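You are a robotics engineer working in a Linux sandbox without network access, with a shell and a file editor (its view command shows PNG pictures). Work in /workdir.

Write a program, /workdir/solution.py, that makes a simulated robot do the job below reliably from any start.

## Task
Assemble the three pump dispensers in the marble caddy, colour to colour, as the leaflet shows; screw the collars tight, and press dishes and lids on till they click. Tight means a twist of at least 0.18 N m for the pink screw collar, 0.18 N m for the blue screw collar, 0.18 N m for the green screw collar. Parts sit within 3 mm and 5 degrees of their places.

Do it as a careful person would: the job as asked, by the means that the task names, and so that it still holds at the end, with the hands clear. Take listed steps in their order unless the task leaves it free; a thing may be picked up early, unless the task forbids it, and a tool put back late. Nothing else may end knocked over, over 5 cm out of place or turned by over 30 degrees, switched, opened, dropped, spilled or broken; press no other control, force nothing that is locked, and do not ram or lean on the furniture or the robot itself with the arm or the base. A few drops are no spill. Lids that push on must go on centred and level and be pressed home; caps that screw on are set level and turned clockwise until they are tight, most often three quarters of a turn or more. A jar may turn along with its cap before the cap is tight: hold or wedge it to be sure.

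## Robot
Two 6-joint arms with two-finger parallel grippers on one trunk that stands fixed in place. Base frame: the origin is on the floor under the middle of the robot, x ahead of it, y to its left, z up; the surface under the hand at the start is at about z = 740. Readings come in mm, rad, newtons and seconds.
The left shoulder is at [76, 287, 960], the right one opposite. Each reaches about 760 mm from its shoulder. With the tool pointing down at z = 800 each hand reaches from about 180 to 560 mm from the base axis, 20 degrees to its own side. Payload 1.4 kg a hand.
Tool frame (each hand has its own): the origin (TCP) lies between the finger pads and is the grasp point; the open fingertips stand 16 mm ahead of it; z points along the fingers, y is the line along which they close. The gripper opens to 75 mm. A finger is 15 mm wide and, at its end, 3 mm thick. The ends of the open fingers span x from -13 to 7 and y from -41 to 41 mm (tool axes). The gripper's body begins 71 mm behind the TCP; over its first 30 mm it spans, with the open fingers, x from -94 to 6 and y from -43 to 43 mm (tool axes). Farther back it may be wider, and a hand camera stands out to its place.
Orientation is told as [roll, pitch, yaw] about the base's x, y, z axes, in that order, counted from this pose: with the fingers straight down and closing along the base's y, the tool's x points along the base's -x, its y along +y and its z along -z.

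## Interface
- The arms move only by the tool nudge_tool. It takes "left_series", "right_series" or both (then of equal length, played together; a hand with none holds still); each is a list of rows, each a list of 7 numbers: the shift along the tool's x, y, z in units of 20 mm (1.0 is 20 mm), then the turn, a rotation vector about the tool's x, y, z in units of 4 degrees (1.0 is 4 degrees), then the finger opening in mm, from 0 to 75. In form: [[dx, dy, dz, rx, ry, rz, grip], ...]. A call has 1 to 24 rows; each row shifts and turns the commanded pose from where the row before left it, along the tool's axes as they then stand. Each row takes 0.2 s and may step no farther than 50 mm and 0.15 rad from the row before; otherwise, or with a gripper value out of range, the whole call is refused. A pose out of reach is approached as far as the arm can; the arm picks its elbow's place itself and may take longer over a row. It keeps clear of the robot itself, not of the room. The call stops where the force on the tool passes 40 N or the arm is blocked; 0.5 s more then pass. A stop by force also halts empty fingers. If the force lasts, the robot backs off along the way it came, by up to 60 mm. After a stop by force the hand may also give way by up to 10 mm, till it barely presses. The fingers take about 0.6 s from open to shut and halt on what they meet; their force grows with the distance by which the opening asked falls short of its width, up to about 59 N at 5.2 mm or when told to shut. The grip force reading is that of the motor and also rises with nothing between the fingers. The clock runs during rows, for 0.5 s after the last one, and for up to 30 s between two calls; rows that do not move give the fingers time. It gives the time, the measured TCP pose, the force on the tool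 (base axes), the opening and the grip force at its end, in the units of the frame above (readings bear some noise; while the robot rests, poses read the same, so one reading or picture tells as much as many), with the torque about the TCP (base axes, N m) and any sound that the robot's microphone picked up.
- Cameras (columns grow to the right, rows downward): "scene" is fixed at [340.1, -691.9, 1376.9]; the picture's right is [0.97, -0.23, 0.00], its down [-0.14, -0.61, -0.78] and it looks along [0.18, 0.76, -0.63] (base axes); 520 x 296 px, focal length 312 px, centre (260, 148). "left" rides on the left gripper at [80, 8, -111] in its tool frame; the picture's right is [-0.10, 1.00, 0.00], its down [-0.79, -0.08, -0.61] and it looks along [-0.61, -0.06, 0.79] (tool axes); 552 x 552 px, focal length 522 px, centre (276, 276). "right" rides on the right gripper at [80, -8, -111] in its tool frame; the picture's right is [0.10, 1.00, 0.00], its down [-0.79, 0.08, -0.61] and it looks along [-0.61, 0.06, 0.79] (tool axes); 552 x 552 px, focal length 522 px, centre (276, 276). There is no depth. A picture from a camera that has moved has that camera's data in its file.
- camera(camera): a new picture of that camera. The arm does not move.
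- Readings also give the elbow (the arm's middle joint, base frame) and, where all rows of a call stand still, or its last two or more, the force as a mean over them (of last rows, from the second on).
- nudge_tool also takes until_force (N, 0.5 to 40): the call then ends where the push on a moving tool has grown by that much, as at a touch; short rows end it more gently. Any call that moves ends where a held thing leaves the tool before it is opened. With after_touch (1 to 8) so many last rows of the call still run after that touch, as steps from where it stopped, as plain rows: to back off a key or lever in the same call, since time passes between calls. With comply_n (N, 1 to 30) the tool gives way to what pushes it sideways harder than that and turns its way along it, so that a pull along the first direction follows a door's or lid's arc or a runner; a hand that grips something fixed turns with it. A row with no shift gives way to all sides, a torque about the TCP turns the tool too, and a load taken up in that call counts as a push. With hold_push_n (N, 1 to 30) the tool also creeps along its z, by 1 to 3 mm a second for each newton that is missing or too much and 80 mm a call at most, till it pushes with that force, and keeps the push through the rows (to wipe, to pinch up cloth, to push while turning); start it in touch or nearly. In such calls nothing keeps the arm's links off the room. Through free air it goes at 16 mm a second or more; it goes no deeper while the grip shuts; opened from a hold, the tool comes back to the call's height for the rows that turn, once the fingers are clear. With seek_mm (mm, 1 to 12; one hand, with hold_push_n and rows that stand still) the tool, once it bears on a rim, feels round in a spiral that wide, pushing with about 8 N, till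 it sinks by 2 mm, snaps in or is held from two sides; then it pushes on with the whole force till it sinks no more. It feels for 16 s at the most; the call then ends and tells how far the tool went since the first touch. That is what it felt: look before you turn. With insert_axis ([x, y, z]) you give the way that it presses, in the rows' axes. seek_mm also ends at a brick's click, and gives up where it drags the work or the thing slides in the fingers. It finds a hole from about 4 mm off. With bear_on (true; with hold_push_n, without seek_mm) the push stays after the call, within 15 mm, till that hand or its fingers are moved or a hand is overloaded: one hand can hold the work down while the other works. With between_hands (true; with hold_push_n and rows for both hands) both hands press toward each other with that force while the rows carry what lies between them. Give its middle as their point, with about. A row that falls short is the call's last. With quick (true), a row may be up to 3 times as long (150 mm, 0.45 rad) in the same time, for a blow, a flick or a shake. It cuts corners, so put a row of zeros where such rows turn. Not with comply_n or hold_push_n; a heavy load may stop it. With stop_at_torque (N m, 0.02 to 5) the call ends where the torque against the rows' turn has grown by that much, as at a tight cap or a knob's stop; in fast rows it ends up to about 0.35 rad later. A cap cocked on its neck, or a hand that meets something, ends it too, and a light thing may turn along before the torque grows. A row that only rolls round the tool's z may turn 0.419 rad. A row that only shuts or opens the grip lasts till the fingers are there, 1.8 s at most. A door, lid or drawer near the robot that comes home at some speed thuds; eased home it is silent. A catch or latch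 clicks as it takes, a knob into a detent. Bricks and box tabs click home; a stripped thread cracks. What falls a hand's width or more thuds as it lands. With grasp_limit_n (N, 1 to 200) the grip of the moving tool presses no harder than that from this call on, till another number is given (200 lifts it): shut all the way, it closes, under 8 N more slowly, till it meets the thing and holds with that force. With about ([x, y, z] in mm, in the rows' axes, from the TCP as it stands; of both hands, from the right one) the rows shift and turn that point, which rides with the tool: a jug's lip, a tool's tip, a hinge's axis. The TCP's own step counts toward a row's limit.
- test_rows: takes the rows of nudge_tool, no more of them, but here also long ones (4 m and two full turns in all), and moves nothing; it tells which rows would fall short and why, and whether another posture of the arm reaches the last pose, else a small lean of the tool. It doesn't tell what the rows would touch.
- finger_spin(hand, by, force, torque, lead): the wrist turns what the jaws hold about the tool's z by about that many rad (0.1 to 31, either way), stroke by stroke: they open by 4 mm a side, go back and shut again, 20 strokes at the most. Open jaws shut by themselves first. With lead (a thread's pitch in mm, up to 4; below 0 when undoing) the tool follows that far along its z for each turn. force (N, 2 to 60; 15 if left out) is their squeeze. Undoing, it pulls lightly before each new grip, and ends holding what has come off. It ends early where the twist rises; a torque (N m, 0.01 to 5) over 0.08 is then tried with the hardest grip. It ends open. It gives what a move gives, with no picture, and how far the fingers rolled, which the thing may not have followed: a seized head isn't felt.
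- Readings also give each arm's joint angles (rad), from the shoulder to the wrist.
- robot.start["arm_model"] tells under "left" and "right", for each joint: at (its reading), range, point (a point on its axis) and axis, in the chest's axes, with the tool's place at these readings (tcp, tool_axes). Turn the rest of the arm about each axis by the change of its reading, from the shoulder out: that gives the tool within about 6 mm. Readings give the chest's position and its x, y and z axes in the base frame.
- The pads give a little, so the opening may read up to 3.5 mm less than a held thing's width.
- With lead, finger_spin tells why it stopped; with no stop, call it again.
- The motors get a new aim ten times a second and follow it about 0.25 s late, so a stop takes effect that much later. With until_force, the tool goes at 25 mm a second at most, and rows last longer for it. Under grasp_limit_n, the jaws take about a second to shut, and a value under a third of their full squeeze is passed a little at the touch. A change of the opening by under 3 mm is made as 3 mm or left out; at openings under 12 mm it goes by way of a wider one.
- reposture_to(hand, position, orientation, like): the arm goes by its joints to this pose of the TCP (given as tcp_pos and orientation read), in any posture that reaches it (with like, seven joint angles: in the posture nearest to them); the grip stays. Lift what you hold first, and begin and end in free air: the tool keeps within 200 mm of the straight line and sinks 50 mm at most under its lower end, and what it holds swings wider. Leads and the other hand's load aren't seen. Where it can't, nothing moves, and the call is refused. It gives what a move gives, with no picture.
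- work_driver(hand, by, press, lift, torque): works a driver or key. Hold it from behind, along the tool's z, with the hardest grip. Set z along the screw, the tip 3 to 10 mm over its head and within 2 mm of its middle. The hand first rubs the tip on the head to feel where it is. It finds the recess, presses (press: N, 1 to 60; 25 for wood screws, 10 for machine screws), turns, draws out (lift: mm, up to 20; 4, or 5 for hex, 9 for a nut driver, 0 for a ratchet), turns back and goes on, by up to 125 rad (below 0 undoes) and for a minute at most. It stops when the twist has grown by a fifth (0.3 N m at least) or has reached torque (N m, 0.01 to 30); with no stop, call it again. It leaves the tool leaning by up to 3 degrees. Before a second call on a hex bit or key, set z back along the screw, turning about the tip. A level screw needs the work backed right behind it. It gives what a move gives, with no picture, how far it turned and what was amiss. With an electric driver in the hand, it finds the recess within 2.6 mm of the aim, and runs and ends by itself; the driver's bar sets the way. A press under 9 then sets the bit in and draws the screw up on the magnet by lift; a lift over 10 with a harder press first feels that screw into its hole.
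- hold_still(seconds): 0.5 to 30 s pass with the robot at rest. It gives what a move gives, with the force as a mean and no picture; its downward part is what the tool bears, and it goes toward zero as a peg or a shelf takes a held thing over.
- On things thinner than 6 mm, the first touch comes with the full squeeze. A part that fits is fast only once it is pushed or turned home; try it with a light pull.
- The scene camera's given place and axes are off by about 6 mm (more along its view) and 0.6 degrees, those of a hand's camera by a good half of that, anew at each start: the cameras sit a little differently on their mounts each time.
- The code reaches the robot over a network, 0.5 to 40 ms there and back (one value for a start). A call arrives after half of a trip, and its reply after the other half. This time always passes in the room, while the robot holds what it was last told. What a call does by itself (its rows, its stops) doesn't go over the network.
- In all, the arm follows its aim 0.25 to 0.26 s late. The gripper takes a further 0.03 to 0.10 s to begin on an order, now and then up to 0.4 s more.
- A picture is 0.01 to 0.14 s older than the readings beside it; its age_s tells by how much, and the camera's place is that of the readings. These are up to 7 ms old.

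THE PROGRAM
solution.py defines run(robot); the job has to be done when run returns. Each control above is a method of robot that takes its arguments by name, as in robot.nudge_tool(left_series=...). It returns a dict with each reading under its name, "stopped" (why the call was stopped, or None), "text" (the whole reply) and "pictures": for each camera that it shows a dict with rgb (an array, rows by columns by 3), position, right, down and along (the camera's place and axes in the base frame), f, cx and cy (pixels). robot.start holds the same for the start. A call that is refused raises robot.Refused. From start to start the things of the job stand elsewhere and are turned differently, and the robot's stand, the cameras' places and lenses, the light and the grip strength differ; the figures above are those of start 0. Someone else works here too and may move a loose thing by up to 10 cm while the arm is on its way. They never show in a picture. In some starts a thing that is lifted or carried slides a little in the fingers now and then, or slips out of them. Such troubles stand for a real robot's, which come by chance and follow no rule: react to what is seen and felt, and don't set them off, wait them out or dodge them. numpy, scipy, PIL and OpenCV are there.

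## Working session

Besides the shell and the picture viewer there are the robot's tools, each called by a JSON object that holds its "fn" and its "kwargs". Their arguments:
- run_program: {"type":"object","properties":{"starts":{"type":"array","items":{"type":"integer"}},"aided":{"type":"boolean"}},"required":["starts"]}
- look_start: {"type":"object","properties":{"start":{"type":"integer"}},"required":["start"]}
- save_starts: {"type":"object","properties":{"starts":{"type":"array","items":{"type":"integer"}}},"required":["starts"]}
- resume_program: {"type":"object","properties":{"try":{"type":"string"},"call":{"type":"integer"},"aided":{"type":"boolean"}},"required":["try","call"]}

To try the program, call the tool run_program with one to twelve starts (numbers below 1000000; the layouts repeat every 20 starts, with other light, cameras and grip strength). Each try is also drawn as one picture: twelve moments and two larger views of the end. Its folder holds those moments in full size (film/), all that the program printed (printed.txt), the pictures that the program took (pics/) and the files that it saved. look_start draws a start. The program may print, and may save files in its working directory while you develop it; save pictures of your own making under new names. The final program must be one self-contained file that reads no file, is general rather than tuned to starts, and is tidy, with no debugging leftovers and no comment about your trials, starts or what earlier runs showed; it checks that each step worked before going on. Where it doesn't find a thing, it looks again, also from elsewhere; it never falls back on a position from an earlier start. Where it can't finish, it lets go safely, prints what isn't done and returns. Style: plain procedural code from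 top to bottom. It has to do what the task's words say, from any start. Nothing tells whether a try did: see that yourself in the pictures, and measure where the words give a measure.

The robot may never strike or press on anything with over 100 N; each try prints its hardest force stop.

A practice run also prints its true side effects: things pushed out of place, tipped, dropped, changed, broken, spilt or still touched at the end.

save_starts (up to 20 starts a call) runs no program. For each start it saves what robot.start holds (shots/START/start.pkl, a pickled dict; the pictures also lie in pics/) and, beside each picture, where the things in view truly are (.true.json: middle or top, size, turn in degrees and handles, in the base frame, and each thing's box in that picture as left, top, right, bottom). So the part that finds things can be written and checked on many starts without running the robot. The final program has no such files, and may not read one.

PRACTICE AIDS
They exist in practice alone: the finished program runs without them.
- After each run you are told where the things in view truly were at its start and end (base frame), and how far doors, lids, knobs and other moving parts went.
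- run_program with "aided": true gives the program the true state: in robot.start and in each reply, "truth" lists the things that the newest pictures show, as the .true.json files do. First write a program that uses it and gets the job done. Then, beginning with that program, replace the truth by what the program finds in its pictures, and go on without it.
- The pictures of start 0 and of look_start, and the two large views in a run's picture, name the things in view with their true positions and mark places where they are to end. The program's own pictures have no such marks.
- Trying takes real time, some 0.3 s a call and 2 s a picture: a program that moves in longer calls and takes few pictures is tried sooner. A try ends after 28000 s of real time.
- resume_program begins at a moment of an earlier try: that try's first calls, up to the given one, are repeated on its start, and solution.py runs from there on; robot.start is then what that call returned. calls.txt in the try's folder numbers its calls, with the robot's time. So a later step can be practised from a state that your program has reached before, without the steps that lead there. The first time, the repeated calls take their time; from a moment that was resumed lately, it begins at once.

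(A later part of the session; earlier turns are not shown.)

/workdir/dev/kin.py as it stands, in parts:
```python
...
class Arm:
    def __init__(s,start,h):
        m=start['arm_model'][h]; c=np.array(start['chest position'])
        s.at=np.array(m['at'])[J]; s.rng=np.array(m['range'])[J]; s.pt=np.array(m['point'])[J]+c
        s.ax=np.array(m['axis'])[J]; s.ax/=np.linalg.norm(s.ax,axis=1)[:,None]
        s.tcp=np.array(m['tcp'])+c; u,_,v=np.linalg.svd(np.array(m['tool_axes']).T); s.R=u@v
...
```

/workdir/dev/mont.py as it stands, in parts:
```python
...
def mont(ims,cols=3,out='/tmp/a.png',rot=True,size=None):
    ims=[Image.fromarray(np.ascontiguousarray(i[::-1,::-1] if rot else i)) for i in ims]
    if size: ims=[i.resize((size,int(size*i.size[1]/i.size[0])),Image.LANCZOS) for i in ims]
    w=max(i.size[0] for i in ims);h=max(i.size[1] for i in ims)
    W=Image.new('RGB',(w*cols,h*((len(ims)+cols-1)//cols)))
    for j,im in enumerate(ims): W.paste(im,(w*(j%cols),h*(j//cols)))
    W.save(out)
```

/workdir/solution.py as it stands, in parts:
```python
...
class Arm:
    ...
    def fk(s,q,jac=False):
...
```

View /tmp/c.png

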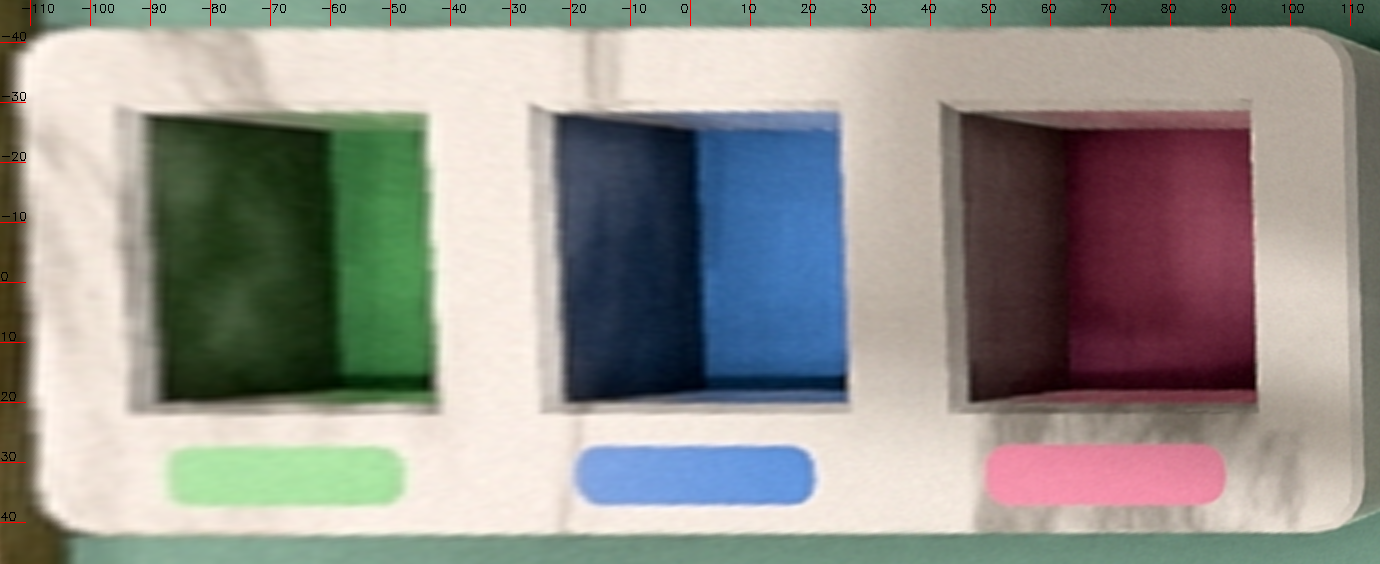

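```bash
cd /workdir; cat > dev/geo.py <<'EOF'
import numpy as np, cv2
from types import SimpleNamespace as NS
from scipy.spatial import ConvexHull
from scipy.spatial.transform import Rotation as Rot
UP=np.array([0,0,1.0])
def unit(v): return v/np.maximum(np.linalg.norm(v,axis=-1,keepdims=True),1e-9)
def rot(v): return cv2.Rodrigues(np.asarray(v,float))[0]
def rotvec(R): return Rot.from_matrix(R).as_rotvec()
def frame(p=(0,0,0),R=np.eye(3)):
    T=np.eye(4);T[:3,:3]=R;T[:3,3]=p;return T
def inv(T): return frame(-T[:3,:3].T@T[:3,3],T[:3,:3].T)
def app(T,P): return np.asarray(P,float)@T[:3,:3].T+T[:3,3]
def upright(x,y,z,yaw=0): return frame((x,y,z),rot([0,0,yaw]))
def bump(T,d): return frame(T[:3,3]+d[:3],rot(d[3:])@T[:3,:3])
def diff(A,B): return np.r_[A[:3,3]-B[:3,3],rotvec(A[:3,:3]@B[:3,:3].T)]
def ring(a,b,r,z,n,at=(0,0)):
    pts=[]
    for k,(sx,sy) in enumerate([(1,1),(-1,1),(-1,-1),(1,-1)]):
        t=(k+np.arange(n+(a>r))/n)*np.pi/2
        pts.append(np.c_[at[0]+sx*(a-r)+r*np.cos(t),at[1]+sy*(b-r)+r*np.sin(t),np.full(len(t),z)])
    return np.vstack(pts)
def circle(r,z,n=12): return ring(r,r,r,z,n)
def edges(A,B,N1,N2,crease,kind,step=2.0,cnt=None):
    """rows: point, tangent, normal 1, normal 2, crease, kind, length"""
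    L=np.linalg.norm(B-A,axis=1); n=np.maximum(np.round(L/step),1).astype(int) if cnt is None else cnt
    i=np.repeat(np.arange(len(A)),n); t=(np.arange(len(i))-np.repeat(np.cumsum(n)-n,n)+0.5)/n[i]
    one=np.ones(len(A))
    return np.c_[A[i]+t[:,None]*(B-A)[i],unit(B-A)[i],(N1*one[:,None])[i],(N2*one[:,None])[i],(crease*one)[i],(kind*one)[i],(L/n)[i]]
def stack(rings,kinds,first=-UP,last=UP,step=2.0):
    nx=lambda X:np.roll(X,-1,0)
    N=[unit(np.cross(nx(A)-A+nx(B)-B,B-A+nx(B)-nx(A))) for A,B in zip(rings,rings[1:])]
    out=[]
    for A,N1,N2,k in zip(rings,[first]+N,N+[last],kinds):
        if k is not None: out.append(edges(A,nx(A),N1,N2,k>0,abs(k),step))
    for A,B,M in zip(rings,rings[1:],N):
        if B[0,2]-A[0,2]>2.5: out.append(edges(A,B,np.roll(M,1,0),M,0,1,step))
    return np.vstack(out)
def solid(*rings):
    P=np.vstack(rings); E=ConvexHull(P).equations
    return E[np.unique(np.round(E,2),axis=0,return_index=True)[1]]
def blocked(E,P,eye,margin):
    a=P@E[:,:3].T+E[:,3]+margin; b=E[:,:3]@eye+E[:,3]+margin
    t=a/np.where(np.abs(a-b)<1e-9,1e-9,a-b)
    lo=np.where(a>b,t,0).max(1); hi=np.where(a<b,t,1).min(1)
    return np.maximum(lo,0)<np.minimum(hi,1)
def view(pic):
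    rgb=pic['rgb'].astype(np.float32)
    T=frame(pic['position'],Rot.from_matrix(np.c_[pic['right'],pic['down'],pic['along']]).as_matrix())
    return NS(rgb=rgb,T=T,f=pic['f'],c=np.array([pic['cx'],pic['cy']])-0.5,img=cv2.GaussianBlur(rgb,(0,0),0.7))
def pix(v,Pc): return Pc[...,:2]/Pc[...,2:]*v.f+v.c
def visible(v,shape,Tco,others=()):
    E=shape.edges; eye=inv(Tco)[:3,3]; ray=unit(eye-E[:,:3])
    f1=(E[:,6:9]*ray).sum(1); f2=(E[:,9:12]*ray).sum(1)
    ok=np.where(E[:,12]>0,np.maximum(f1,f2)>0.02,f1*f2<0)
    Pc=app(Tco,E[:,:3]); u=pix(v,Pc)
    ok&=(Pc[:,2]>20)&(u>4).all(1)&(u<v.rgb.shape[0]-5).all(1)
    i=np.flatnonzero(ok)
    for S in shape.solids:
        i=i[~blocked(S,E[i,:3]+ray[i]*np.where(E[i,13]==4,8,0.3)[:,None],eye,0.1)]
    for sh,T,m in others:
        Ti=inv(T)
        for S in sh.solids: i=i[~blocked(S,app(Ti,Pc[i]),Ti[:3,3],-m)]
    return i
def normals(v,E,Tco):
    Pc=app(Tco,E[:,:3]); u=pix(v,Pc); t=pix(v,Pc+0.1*E[:,3:6]@Tco[:3,:3].T)-u
    L=np.linalg.norm(t,axis=1)*10*E[:,14]; t=unit(t)
    return Pc,u,np.c_[-t[:,1],t[:,0]],L
def sample(img,xy):
    xy=xy.astype(np.float32); return cv2.remap(img,xy[...,0],xy[...,1],cv2.INTER_LINEAR,borderMode=cv2.BORDER_REPLICATE)
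def profile(v,u,n,reach):
    s=np.arange(-reach-1,reach+1.01,0.5); t=np.c_[n[:,1],-n[:,0]]
    xy=u[:,None]+s[None,:,None]*n[:,None]
    return s,sum(sample(v.img,xy+k*t[:,None]) for k in (-1.5,0,1.5))/3
def search(v,u,n,reach):
    s,prof=profile(v,u,n,reach)
    g=np.linalg.norm(prof[:,2:]-prof[:,:-2],axis=2); s=s[1:-1]
    peak=(g[:,1:-1]>=g[:,2:])&(g[:,1:-1]>g[:,:-2])
    sc=np.where(peak,np.sqrt(g[:,1:-1])*np.exp(-(s[1:-1]/reach)**2),0); k=sc.argmax(1)+1; r=np.arange(len(u))
    a,b,c=g[r,k-1],g[r,k],g[r,k+1]
    return s[k]+0.25*(a-c)/np.minimum(a-2*b+c,-1e-6)*(sc.max(1)>0),b*(sc.max(1)>0)
def jac(v,Pc,n,origin):
    g=v.f*np.c_[n/Pc[:,2:],-(n*Pc[:,:2]).sum(1)/Pc[:,2]**2]
    return np.c_[g,np.cross(Pc-origin,g)]
def draw(v,items,scale=2):
    im=cv2.resize(v.rgb.astype(np.uint8),None,fx=scale,fy=scale,interpolation=cv2.INTER_CUBIC)
    for u,col in items:
        for p in u: cv2.circle(im,tuple(np.round(((p+0.5)*scale-0.5)*8).astype(int)),7,col,-1,cv2.LINE_AA,3)
    return im
def chroma(rgb):
    x=(rgb+8)/(rgb+8).sum(-1,keepdims=True); return x
EOF
cat > /tmp/t.py <<'EOF'
from geo import *; from mont import *
import pickle
L=pickle.load(open('/workdir/runs/005_start6/log.pkl','rb'))
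ims=[]
for i in [1,10,20,45,55,65]:
    t,r,p=L[i]; v=view(p); c=[x for x in p['truth'] if 'caddy' in x['name']][0]
    T=upright(*c['centre'][:2],740,np.radians(c['yaw']))
    P=np.vstack([ring(110,42,8,26,4)]+[ring(26,26,0.1,26,1,(x,4)) for x in (-68,0,68)])
    ims.append(draw(v,[(pix(v,app(inv(v.T)@T,P)),(255,0,0))],1))
mont(ims)
for i,pts in [(1,[(550,607),(526,454),(511,357),(395,630),(410,468),(420,372),(560,600),(100,700),(400,715),(370,240),(380,175),(390,145),(440,260),(100,200),(640,300)]),(45,[(1055-828,527),(1343-828,507),(1600-828,489),(1080-828,475),(1310-828,460),(1560-828,445),(300,750),(300,330),(400,580)])]:
    im=L[i][2]['rgb'][::-1,::-1]
    for x,y in pts:
        c=im[int(y/1.5)-1:int(y/1.5)+2,int(x/1.5)-1:int(x/1.5)+2].mean((0,1)); print(c.round(),cv2.cvtColor(np.uint8([[c]]),cv2.COLOR_RGB2HSV)[0,0])
EOF
./py /tmp/t.py
```

```text
[239. 141. 164.] [173 105 238]
[113. 158. 226.] [108 129 226]
[174. 230. 166.] [ 57  70 229]
[116.  48.  66.] [172 149 116]
[ 59. 111. 173.] [106 169 172]
[ 69. 137.  74.] [ 62 126 136]
[245. 146. 171.] [172 103 244]
[ 87. 116.  97.] [ 70  66 116]
[206. 194. 182.] [ 14  30 206]
[ 43.  91. 138.] [105 175 137]
[ 62. 132.  67.] [ 63 136 131]
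[201. 114. 134.] [173 112 201]
[238. 202. 160.] [ 16  85 238]
[40. 38. 32.] [21 46 39]
[26. 30. 23.] [43 62 29]
[134.  72.  91.] [171 118 134]
[ 39.  88. 141.] [105 186 141]
[ 80. 162.  88.] [ 63 130 161]
[115.  56.  75.] [171 131 115]
[ 21.  64. 107.] [105 207 107]
[ 51. 118.  62.] [ 65 144 117]
[ 86. 121. 108.] [ 78  74 121]
[109. 148. 134.] [ 80  69 148]
[93. 98. 88.] [45 26 97]
```

View /tmp/a.png

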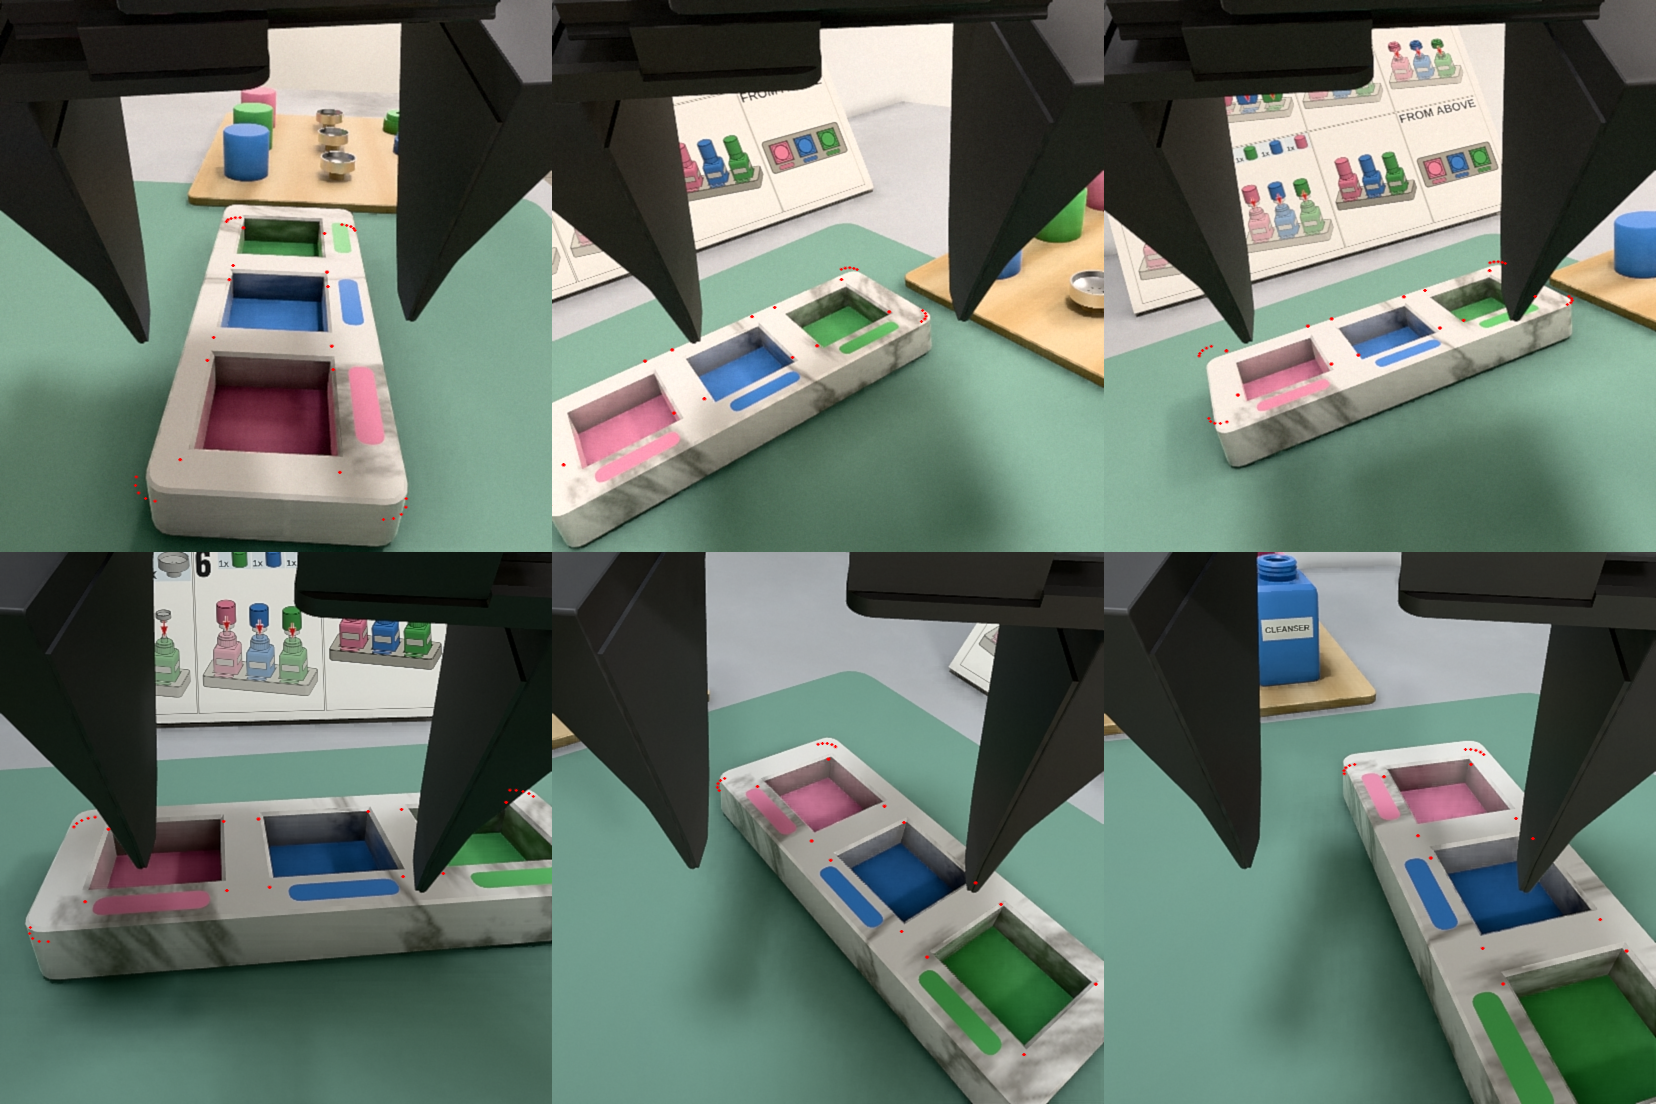

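```bash
cd /workdir; cat >> dev/geo.py <<'EOF'
def shift_search(v,u,n,w,reach):
    g=cv2.GaussianBlur(np.sqrt(v.rgb),(0,0),1.5)
    gx=cv2.Sobel(g,-1,1,0)/8; gy=cv2.Sobel(g,-1,0,1)/8
    ang=np.round(np.arctan2(n[:,1],n[:,0])/np.pi*8).astype(int)%8
    S=0
    for k in np.unique(ang):
        m=np.minimum(np.linalg.norm(gx*np.cos(k*np.pi/8)+gy*np.sin(k*np.pi/8),axis=2),0.6).astype(np.float32)
        m=cv2.GaussianBlur(m,(0,0),1.5)
        m=np.pad(m,reach)
        for (x,y),ww in zip(np.round(u[ang==k]).astype(int),w[ang==k]): S=S+ww*m[y:y+2*reach+1,x:x+2*reach+1]
    y,x=np.unravel_index(S.argmax(),S.shape); return np.array([x,y])-reach
def fit1(v,shape,Tco,mask=None,sig=(10,10,10,.1,.1,.1),sched=(10,8,6,4,3,2,2),coarse=0,others=()):
    T0=Tco; W0=np.diag(1/np.array(sig,float)**2)
    def pts(T,main):
        i=visible(v,shape,T,others); E=shape.edges[i]; Pc,u,n,L=normals(v,E,T)
        ok=np.ones(len(i),bool) if mask is None else ~mask[u[:,1].astype(int),u[:,0].astype(int)]
        if main: ok&=E[:,13]==1
        return i[ok],Pc[ok],u[ok],n[ok],L[ok]
    if coarse:
        i,Pc,u,n,L=pts(Tco,True); d=shift_search(v,u,n,L,coarse)
        a=unit(np.r_[(u.mean(0)-v.c)/v.f,1]); b=unit(np.r_[(u.mean(0)+d-v.c)/v.f,1]); Tco=frame(R=rot(np.cross(a,b)))@Tco
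    for reach in sched:
        i,Pc,u,n,L=pts(Tco,reach>3)
        if len(i)<10: return None
        s,g=search(v,u,n,reach); Jm=jac(v,Pc,n,Tco[:3,3]); w0=np.minimum(L,6)/6*g**2/(g**2+10**2); d=np.zeros(6); e=diff(Tco,T0)
        for it in range(5):
            c=reach*(0.8,0.6,0.4,0.3,0.25)[it]; r=s-Jm@d; w=w0/(1+(r/c)**2)**2/(reach/2)**2
            H=(Jm*w[:,None]).T@Jm+W0; d=np.linalg.solve(H,(Jm*w[:,None]).T@s-W0@e)
        Tco=bump(Tco,d)
    r=s-Jm@d
    return NS(T=Tco,i=i,u=u,n=n,m=u+s[:,None]*n,w=w,r=r,g=g,H=H,good=np.average((np.abs(r)<0.8)&(g>5),weights=L))
def shape_step(make,par,free,views,fits,sig=None,prior=None):
    """one Gauss-Newton step on shape numbers with the poses eliminated"""
    base=make(par); A=np.eye(len(free))*1.0; b=np.zeros(len(free)); dE=[]
    for k in free:
        q=dict(par); q[k]+=1e-4; e=make(q).edges
        if len(e)!=len(base.edges): q[k]-=2e-4; dE.append(-(make(q).edges[:,:3]-base.edges[:,:3])/1e-4)
        else: dE.append((e[:,:3]-base.edges[:,:3])/1e-4)
    for v,f in zip(views,fits):
        Pc=app(f.T,base.edges[f.i,:3]); Jp=jac(v,Pc,f.n,f.T[:3,3]); Js=np.stack([((d[f.i]@f.T[:3,:3].T)*Jp[:,:3]).sum(1) for d in dE],1)
        W=f.w[:,None]; B=(Js*W).T@Jp
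        A+=(Js*W).T@Js-B@np.linalg.solve(f.H,B.T); b+=(Js*W).T@f.r
    d=np.linalg.solve(A,b); q=dict(par)
    for k,x in zip(free,d): q[k]+=float(np.clip(x,-0.7,0.7))
    return q,np.sqrt(np.diag(np.linalg.inv(A)))
EOF
cat > dev/cal_caddy.py <<'EOF'
from geo import *; from mont import *
import pickle
L=pickle.load(open('/workdir/runs/005_start6/log.pkl','rb'))
def make(p):
    E=[stack([ring(p['a'],p['b'],p['r'],p['z0'],6),ring(p['a'],p['b'],p['r'],26-p['c'],6),ring(p['a']-p['c2'],p['b']-p['c2'],p['r']-p['c2'],26,6)],[-1,-1,-1],step=3)]
    E.append(stack([ring(p['a'],p['b'],p['r'],26-p['c'],6),ring(p['a']-p['c2'],p['b']-p['c2'],p['r']-p['c2'],26,6)],[None,None],step=3) if 0 else np.zeros((0,15)))
    for k in (-1,0,1):
        x=k*p['pitch']
        R=ring(p['sa'],p['sb'],p['sr'],p['sz'],4,(x,p['sy'])); E.append(edges(R,np.roll(R,-1,0),UP,UP,1,1))
        sq=lambda h,z:np.array([[h,h,0],[-h,h,0],[-h,-h,0],[h,-h,0]])+[x,p['wy'],z]
        E.append(stack([sq(p['wo'],26),sq(p['wi'],p['wz']),sq(p['wi'],p['fz'])],[-1,4,None],first=UP,step=3))
        e=E[-1]
        R=sq(p['wi'],p['fz']); N=np.array([[0,-1,0],[1,0,0],[0,1,0],[-1,0,0.]])
        e=edges(R,np.roll(R,-1,0),N,N,1,5,3); E.append(e)
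    E=np.vstack(E); E[(E[:,13]==4),6:9]=E[(E[:,13]==4),9:12]
    return NS(edges=E,solids=[])
import geo
par=dict(a=110,b=42,r=8,z0=0.0,c=1.2,c2=1.2,pitch=68,sa=20,sb=5,sr=4,sy=-32,sz=26,wy=4,wo=26,wi=24.5,wz=24.5,fz=8)
old=geo.visible
def vis(v,shape,Tco,others=()):
    i=old(v,shape,Tco,others); E=shape.edges[i]; eye=inv(Tco)[:3,3]
    Q=E[:,:3]+(eye-E[:,:3])*((26-E[:,2])/(eye[2]-E[:,2]))[:,None]
    cx=np.round(E[:,0]/68)*68
    return i[(E[:,13]<4)|((np.abs(Q[:,0]-cx)<25.5)&(np.abs(Q[:,1]-4)<25.5))]
geo.visible=vis
idx=[i for i in range(len(L)) if L[i][0]=='caddy' and i!=2]
mask={}
for h in ['left','right']:
    m=np.percentile(np.stack([L[i][2]['rgb'].max(2) for i in idx if L[i][2]['hand']==h]),70,axis=0)<90
    mask[h]=cv2.dilate(m.astype(np.uint8),np.ones((9,9)))>0
V=[view(L[i][2]) for i in idx]; F=[]; TW=[]
sh=make(par)
for i,v in zip(idx,V):
    c=[x for x in L[i][2]['truth'] if 'caddy' in x['name']][0]
    T=upright(*c['centre'][:2],740,np.radians(c['yaw'])); TW.append(T)
    F.append(fit1(v,sh,inv(v.T)@T,mask[L[i][2]['hand']],coarse=40))
print(np.round([f.good for f in F],2))
free=[k for k in par if k not in('a',)]
for it in range(8):
    ok=[k for k,f in enumerate(F) if f.good>0.5]
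    par,sd=shape_step(make,par,free,[V[k] for k in ok],[F[k] for k in ok]); sh=make(par)
    F=[fit1(v,sh,f.T,mask[L[i][2]['hand']],sched=(6,4,3,2,2) if it<4 else (2,2)) for i,v,f in zip(idx,V,F)]
    print(len(ok),{k:round(x,2) for k,x in par.items()})
print(np.round([f.good for f in F],2)); print(np.round([np.sqrt(np.average(f.r**2,weights=f.w)) for f in F],2))
pickle.dump([(i,T@inv(f.T),f.good) for i,T,f in zip(idx,TW,F)],open('/tmp/camposes.pkl','wb'))
mont([draw(V[k],[(F[k].u[np.abs(F[k].r)<0.8],(255,255,0)),(F[k].u[np.abs(F[k].r)>=0.8],(255,0,0))],2)[:800,100:950] for k in [0,43]],cols=2)
EOF
time ./py dev/cal_caddy.py
```

```text
[0.73 0.85 0.71 0.96 0.92 0.69 0.89 0.96 0.87 0.67 0.87 0.71 0.89 0.89
 0.81 0.94 0.9  0.88 0.9  0.86 0.68 0.88 0.71 0.68 0.88 0.91 0.9  0.47
 0.94 0.9  0.87 0.84 0.72 0.9  0.81 0.83 0.73 0.93 0.84 0.72 0.7  0.9
 0.8  0.69 0.86 0.86 0.69 0.83 0.86 0.69 0.62 0.85 0.71 0.91 0.9  0.9
 0.77 0.97 0.84 0.94 0.86 0.66 0.67 0.75 0.89 0.64 0.42 0.67 0.7  0.74
 0.87 0.72 0.91 0.91 0.95 0.95 0.94 0.88 0.88]
77 {'a': 110, 'b': 42.02, 'r': 8.06, 'z0': 0.24, 'c': 1.07, 'c2': 1.03, 'pitch': 68.04, 'sa': 19.96, 'sb': 4.97, 'sr': 4.06, 'sy': -32.07, 'sz': 26.04, 'wy': 4.03, 'wo': 25.92, 'wi': 24.38, 'wz': 24.38, 'fz': 8.01}
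78 {'a': 110, 'b': 42.02, 'r': 8.05, 'z0': 0.42, 'c': 1.03, 'c2': 1.02, 'pitch': 68.05, 'sa': 19.92, 'sb': 4.95, 'sr': 4.09, 'sy': -32.09, 'sz': 26.07, 'wy': 4.07, 'wo': 25.9, 'wi': 24.34, 'wz': 24.33, 'fz': 7.99}
77 {'a': 110, 'b': 42.01, 'r': 7.97, 'z0': 0.53, 'c': 1.01, 'c2': 1.02, 'pitch': 68.06, 'sa': 19.9, 'sb': 4.94, 'sr': 4.09, 'sy': -32.1, 'sz': 26.08, 'wy': 4.08, 'wo': 25.9, 'wi': 24.32, 'wz': 24.32, 'fz': 7.98}
78 {'a': 110, 'b': 41.99, 'r': 7.86, 'z0': 0.58, 'c': 1.01, 'c2': 1.03, 'pitch': 68.08, 'sa': 19.9, 'sb': 4.94, 'sr': 4.1, 'sy': -32.13, 'sz': 26.09, 'wy': 4.08, 'wo': 25.91, 'wi': 24.31, 'wz': 24.31, 'fz': 7.98}
77 {'a': 110, 'b': 41.98, 'r': 7.76, 'z0': 0.6, 'c': 1.01, 'c2': 1.03, 'pitch': 68.09, 'sa': 19.89, 'sb': 4.94, 'sr': 4.1, 'sy': -32.16, 'sz': 26.09, 'wy': 4.07, 'wo': 25.93, 'wi': 24.3, 'wz': 24.3, 'fz': 7.97}
77 {'a': 110, 'b': 41.97, 'r': 7.66, 'z0': 0.61, 'c': 1.01, 'c2': 1.04, 'pitch': 68.09, 'sa': 19.89, 'sb': 4.94, 'sr': 4.09, 'sy': -32.17, 'sz': 26.09, 'wy': 4.07, 'wo': 25.93, 'wi': 24.3, 'wz': 24.3, 'fz': 7.97}
77 {'a': 110, 'b': 41.96, 'r': 7.57, 'z0': 0.61, 'c': 1.01, 'c2': 1.04, 'pitch': 68.09, 'sa': 19.89, 'sb': 4.94, 'sr': 4.08, 'sy': -32.18, 'sz': 26.09, 'wy': 4.06, 'wo': 25.94, 'wi': 24.3, 'wz': 24.3, 'fz': 7.97}
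77 {'a': 110, 'b': 41.95, 'r': 7.5, 'z0': 0.6, 'c': 1.01, 'c2': 1.04, 'pitch': 68.09, 'sa': 19.89, 'sb': 4.94, 'sr': 4.08, 'sy': -32.19, 'sz': 26.08, 'wy': 4.05, 'wo': 25.94, 'wi': 24.29, 'wz': 24.3, 'fz': 7.97}
[0.9  0.88 0.68 1.   0.94 0.73 0.89 0.93 0.91 0.76 0.94 0.73 0.9  0.87
 0.84 0.98 0.9  0.87 0.97 0.87 0.73 0.84 0.91 0.72 0.86 0.9  0.89 0.49
 0.99 0.95 0.87 0.91 0.72 0.9  0.89 0.84 0.77 0.96 0.89 0.73 0.72 0.9
 0.91 0.73 0.94 0.93 0.76 0.98 0.87 0.74 0.71 0.89 0.76 0.86 0.9  0.98
 0.76 0.99 0.98 0.89 0.9  0.76 0.69 0.89 0.82 0.7  0.45 0.72 0.72 0.9
 0.84 0.76 0.88 0.92 0.99 0.99 0.96 0.9  0.93]
[0.17 0.17 0.19 0.15 0.15 0.19 0.18 0.17 0.15 0.25 0.18 0.18 0.16 0.15
 0.19 0.14 0.17 0.17 0.16 0.17 0.17 0.15 0.18 0.17 0.16 0.15 0.14 0.2
 0.17 0.17 0.16 0.15 0.18 0.14 0.24 0.19 0.16 0.16 0.19 0.13 0.23 0.16
 0.21 0.19 0.14 0.14 0.21 0.19 0.14 0.24 0.18 0.14 0.22 0.15 0.12 0.16
 0.15 0.15 0.16 0.13 0.15 0.14 0.23 0.17 0.17 0.16 0.26 0.14 0.13 0.23
 0.14 0.17 0.13 0.14 0.15 0.13 0.16 0.14 0.17]
real	0m11.908s
user	0m10.975s
sys	0m1.105s
```

View /tmp/a.png

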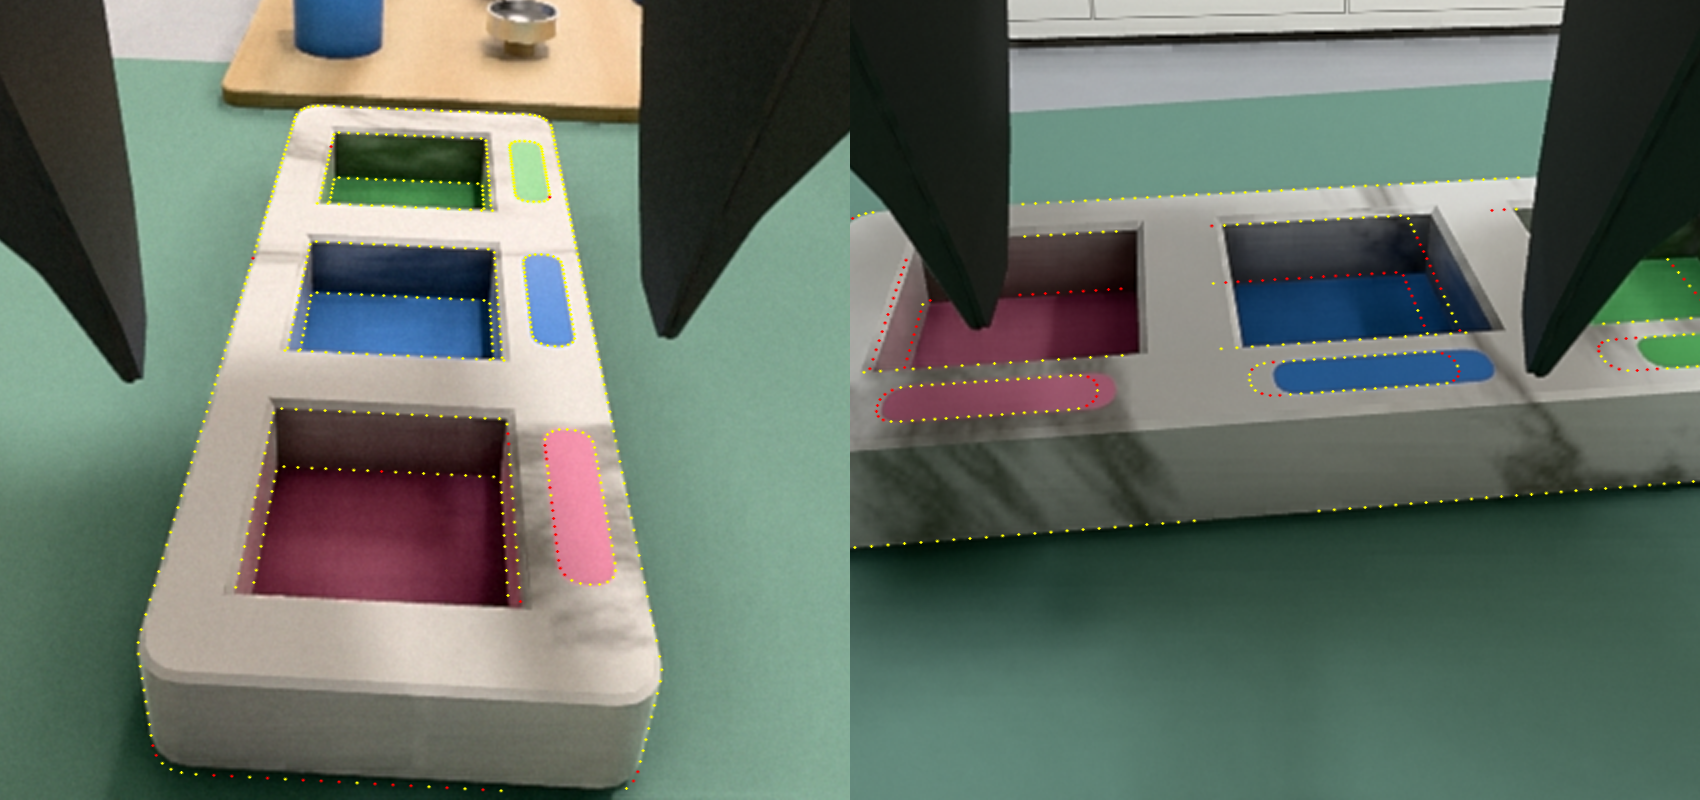

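```bash
cd /workdir
python3 - <<'EOF'
s=open('/workdir/dev/cal_caddy.py').read()
s=s.replace("""    F.append(fit1(v,sh,inv(v.T)@T,mask[L[i][2]['hand']],coarse=40))""","""    best=None
    for k in range(25):
        d=np.zeros(6) if k==0 else np.random.randn(6)*[4,4,4,.03,.03,.03]
        f=fit1(v,sh,bump(inv(v.T)@T,d) if k<8 else best.T@upright(np.random.randn()*6,0,0),mask[L[i][2]['hand']],coarse=40 if k<8 else 0)
        if f and (best is None or f.good>best.good): best=f
        if best.good>0.9: break
    F.append(best)""").replace("par=dict(a=110,b=42,r=8,z0=0.0,c=1.2,c2=1.2,pitch=68,sa=20,sb=5,sr=4,sy=-32,sz=26,wy=4,wo=26,wi=24.5,wz=24.5,fz=8)","par=dict(a=110,b=42,r=8,z0=0.6,c=1.0,c2=1.0,pitch=68,sa=19.9,sb=4.95,sr=4,sy=-32.1,sz=26.1,wy=4,wo=25.9,wi=24.3,wz=24.3,fz=8)").replace("f.good>0.5","f.good>0.8").replace("range(8):\n    ok","range(3):\n    ok").replace("(6,4,3,2,2) if it<4 else (2,2)","(2,2)")
open('/workdir/dev/cal_caddy.py','w').write(s)
EOF
./py dev/cal_caddy.py | tail -14 | head -8
cat > dev/cal_kin.py <<'EOF'
from geo import *; import kin, pickle
np.set_printoptions(precision=2,suppress=True,linewidth=170)
L=pickle.load(open('/workdir/runs/005_start6/log.pkl','rb')); C=pickle.load(open('/tmp/camposes.pkl','rb'))
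for h in ['left','right']:
    A=kin.Arm(L[0][1],h); print(h)
    for i,T,good in C:
        if L[i][2]['hand']!=h or good<0.8: continue
        r=L[i][1]; q=np.array(r[h+'_joint angles'])[kin.J]; qp=np.array(L[i-1][1][h+'_joint angles'])[kin.J]
        Tr=view(L[i][2]).T; p,R,Jm,P=A.fk(q,True); Tt=frame(p,R)
        Ttrue=T@inv(Tr)@Tt; d=diff(Ttrue,Tt); dq=np.linalg.solve(Jm,d)
        if i%2: print(i,'d',d[:3].round(1),np.degrees(d[3:]),'dq',np.degrees(dq),'q',q,'mv',np.sign(q-qp).astype(int))
EOF
./py dev/cal_kin.py
```

```text
60 {'a': 110, 'b': 41.98, 'r': 7.72, 'z0': 0.59, 'c': 1.05, 'c2': 1.08, 'pitch': 68.07, 'sa': 19.89, 'sb': 4.92, 'sr': 4.06, 'sy': -32.11, 'sz': 26.07, 'wy': 4.04, 'wo': 25.94, 'wi': 24.3, 'wz': 24.29, 'fz': 7.98}
60 {'a': 110, 'b': 41.97, 'r': 7.64, 'z0': 0.59, 'c': 1.06, 'c2': 1.08, 'pitch': 68.07, 'sa': 19.89, 'sb': 4.91, 'sr': 4.06, 'sy': -32.11, 'sz': 26.07, 'wy': 4.04, 'wo': 25.94, 'wi': 24.3, 'wz': 24.29, 'fz': 7.98}
[0.9  0.88 0.88 1.   0.94 0.72 0.89 0.94 0.76 0.73 0.93 0.71 0.89 0.87
 0.82 0.98 0.9  0.88 0.97 0.88 0.71 0.85 0.91 0.9  0.87 0.91 0.89 0.76
 0.99 0.93 0.88 0.92 0.72 0.9  0.9  0.85 0.9  0.96 0.88 0.91 0.7  0.91
 0.9  0.88 0.94 0.94 0.74 0.97 0.74 0.75 0.71 0.9  0.75 0.86 0.9  0.98
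 0.77 0.99 0.97 0.89 0.9  0.77 0.71 0.85 0.82 0.71 0.91 0.86 0.77 0.84
 0.84 0.75 0.88 0.91 0.99 0.99 0.96 0.91 0.93]
left
1 d [0.2 3.  0.5] [ 2.38 -1.17 -0.97] dq [ 0.61 -0.49  0.45 -0.08  2.57 -0.7 ] q [ 0.31  0.79  1.3   0.94  1.18 -1.07] mv [ 1  1 -1 -1 -1 -1]
3 d [-6.3  1.3  0.9] [ 1.95 -1.09  0.5 ] dq [ 1.24 -1.42  1.9  -0.68  2.82  0.26] q [ 0.43  0.47  1.99  0.11  1.43 -0.14] mv [-1 -1  1 -1  1  1]
5 d [-6.3 -2.2  2.4] [ 1.49 -1.76  0.24] dq [ 2.26 -1.15  1.14 -0.19  3.19  1.1 ] q [0.65 0.14 2.21 0.27 1.86 0.47] mv [-1 -1  1 -1  1 -1]
9 d [-2.   2.5  0.8] [ 2.1  -1.32  0.18] dq [ 0.84 -0.99  1.11 -0.46  2.66 -0.02] q [ 0.42  0.45  1.76  0.54  1.25 -0.71] mv [-1 -1  1  1 -1 -1]
15 d [-3.8  0.1  2.6] [ 1.69 -1.72 -0.22] dq [ 1.08 -1.67  2.59 -1.24  2.46  0.6 ] q [0.63 0.92 0.91 1.2  1.7  0.14] mv [ 1  1 -1  1 -1 -1]
17 d [-5.9 -2.5  2.1] [ 1.41 -2.   -0.06] dq [ 1.8  -0.61  0.87 -0.16  2.85  0.98] q [0.84 0.55 1.62 0.67 1.98 0.75] mv [ 1 -1  1 -1  1  1]
19 d [-6.7 -5.6  1.4] [ 1.6  -2.11 -0.51] dq [ 2.05 -0.86  1.32 -0.65  2.82  1.13] q [0.72 0.73 1.25 0.99 1.86 0.94] mv [-1 -1 -1  1 -1  1]
21 d [-5.   1.5  2.8] [ 2.22 -1.26  0.05] dq [ 1.04 -1.7   2.14 -0.82  2.73  0.44] q [ 0.39  0.71  1.45  0.73  1.43 -0.21] mv [-1  1 -1  1 -1 -1]
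23 d [-5.7 -2.   2.2] [ 1.92 -1.78 -0.44] dq [ 1.45 -2.08  3.14 -1.68  2.65  0.7 ] q [0.51 0.88 1.03 1.11 1.58 0.23] mv [-1  1 -1  1 -1 -1]
25 d [-5.1 -2.7  1.7] [ 1.7  -1.87  0.04] dq [ 1.53 -1.27  1.83 -0.98  2.79  0.87] q [0.62 0.79 1.28 0.8  1.72 0.8 ] mv [ 1  1 -1  1  1  1]
27 d [-5.9  1.5  2.2] [ 1.82 -1.27  0.54] dq [ 1.37 -1.39  1.59 -0.38  2.9   0.35] q [ 0.53  0.35  2.1   0.09  1.58 -0.15] mv [-1 -1  1 -1 -1 -1]
31 d [-0.6  2.8  3.7] [ 2.42 -1.25 -0.14] dq [ 0.76 -0.76  0.39  0.22  2.79  0.07] q [ 0.43  0.68  1.4   0.87  1.34 -0.98] mv [-1  1 -1  1 -1 -1]
33 d [-7.2 -2.2  1.7] [ 1.55 -1.63  0.24] dq [ 1.82 -0.91  1.42 -0.59  2.96  0.7 ] q [0.69 0.53 1.86 0.23 1.85 0.37] mv [-1 -1  1 -1  1 -1]
35 d [-6.2  0.5  0.8] [ 1.87 -1.21  0.46] dq [ 1.27 -1.33  2.08 -1.08  2.79  0.25] q [0.43 0.57 1.92 0.08 1.5  0.02] mv [-1 -1  1 -1 -1 -1]
37 d [-4.5  5.1  0.5] [ 1.97 -0.94  0.77] dq [ 0.57 -1.35  1.93 -0.62  2.56 -0.09] q [ 0.41  0.59  1.9   0.06  1.32 -0.3 ] mv [ 1 -1  1 -1  1  1]
39 d [-5.2 -0.8  2.5] [ 1.57 -1.74  0.2 ] dq [ 1.64 -1.07  1.17 -0.26  2.83  0.88] q [0.68 0.37 1.83 0.56 1.81 0.35] mv [ 1 -1  1 -1  1 -1]
right
41 d [ 0.6 -1.1 -4.4] [-0.51 -0.66  0.4 ] dq [ 0.11  0.23  0.95 -1.59  0.63 -0.65] q [0.73 0.73 1.53 0.46 1.98 0.57] mv [ 1  1 -1 -1  1  1]
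43 d [ 0.1  0.6 -6.3] [-0.66 -0.8   0.46] dq [ 0.35 -0.29  2.16 -2.07  1.   -0.32] q [0.81 1.23 0.55 1.19 2.01 1.14] mv [ 1  1 -1  1  1  1]
45 d [ 0.1  0.1 -5.5] [-0.58 -0.79  0.39] dq [ 0.3  -0.14  1.59 -1.75  0.9  -0.34] q [0.73 1.11 0.79 0.99 1.84 0.94] mv [ 1  1 -1  1  1  1]
47 d [ 1.6 -1.2 -4.4] [-0.51 -0.58  0.29] dq [-0.04  0.72  0.34 -1.36  0.34 -0.78] q [ 0.67  0.54  2.01 -0.13  1.78  0.31] mv [ 1 -1  1 -1  1  1]
49 d [ 0.1 -3.7 -5. ] [-0.81 -0.42  0.31] dq [-0.04 -0.2   1.39 -0.82  0.72 -0.66] q [ 0.68  1.09  0.86  0.84  1.28 -0.69] mv [ 1  1  1 -1 -1 -1]
53 d [-0.1 -2.1 -4.5] [-0.62 -0.8   0.21] dq [ 0.14 -0.8   2.51 -2.01  0.92 -0.27] q [ 0.59  1.02  0.87  1.04  1.48 -0.07] mv [ 1  1 -1  1 -1 -1]
55 d [-1.9 -0.3 -4.9] [-0.46 -0.73  0.65] dq [ 0.4  -1.28  3.57 -2.6   0.76 -0.39] q [ 0.68  1.    0.8   1.17  1.64 -0.11] mv [-1  1 -1  1  1  1]
57 d [-0.6 -2.  -3.8] [-0.76 -0.45  0.5 ] dq [ 0.15 -0.53  1.89 -1.22  0.8  -0.5 ] q [ 0.63  1.1   0.75  1.12  1.44 -0.67] mv [-1  1 -1  1 -1 -1]
59 d [-0.4  1.1 -6.3] [-0.62 -1.01  0.61] dq [ 0.47  0.41  1.07 -1.75  1.11 -0.54] q [1.06 0.79 1.24 0.85 2.19 1.28] mv [ 1 -1  1  1  1  1]
61 d [-1.7 -0.6 -4.2] [-0.59 -0.72  0.42] dq [ 0.39 -0.41  1.76 -1.55  0.85 -0.31] q [ 0.67  0.75  1.26  0.81  1.59 -0.18] mv [-1 -1 -1  1 -1 -1]
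65 d [-0.5 -2.3 -4.2] [-0.76 -0.55  0.37] dq [ 0.14 -0.38  1.68 -1.25  0.86 -0.43] q [ 0.63  0.98  0.95  0.99  1.47 -0.49] mv [-1  1 -1  1 -1 -1]
69 d [ 0.5 -2.  -4.9] [-0.54 -0.7   0.23] dq [ 0.08  0.11  1.15 -1.49  0.69 -0.58] q [0.78 0.75 1.45 0.43 1.79 0.33] mv [ 1  1 -1  1 -1 -1]
71 d [-0.8 -2.7 -2.7] [-0.87 -0.08  0.28] dq [ 0.04  0.12  0.32  0.03  0.64 -0.54] q [ 0.54  0.65  1.58  0.52  1.38 -0.62] mv [-1 -1  1 -1 -1 -1]
75 d [-1.9  0.5 -6. ] [-0.57 -0.71  0.66] dq [ 0.44  0.11  1.4  -1.74  0.7  -0.65] q [0.85 0.87 1.24 0.55 1.89 0.46] mv [ 1 -1  1 -1  1  1]
77 d [ 0.5 -0.9 -5.6] [-0.58 -0.85  0.42] dq [ 0.22  0.34  1.08 -1.73  0.82 -0.71] q [0.96 0.54 1.68 0.44 2.   0.75] mv [ 1 -1  1 -1  1  1]
79 d [ 1.5 -1.5 -4.2] [-0.43 -0.65  0.36] dq [-0.07  0.57  0.61 -1.62  0.33 -0.83] q [ 0.7   0.51  1.99 -0.02  1.84  0.26] mv [ 1 -1  1 -1  1  1]
```

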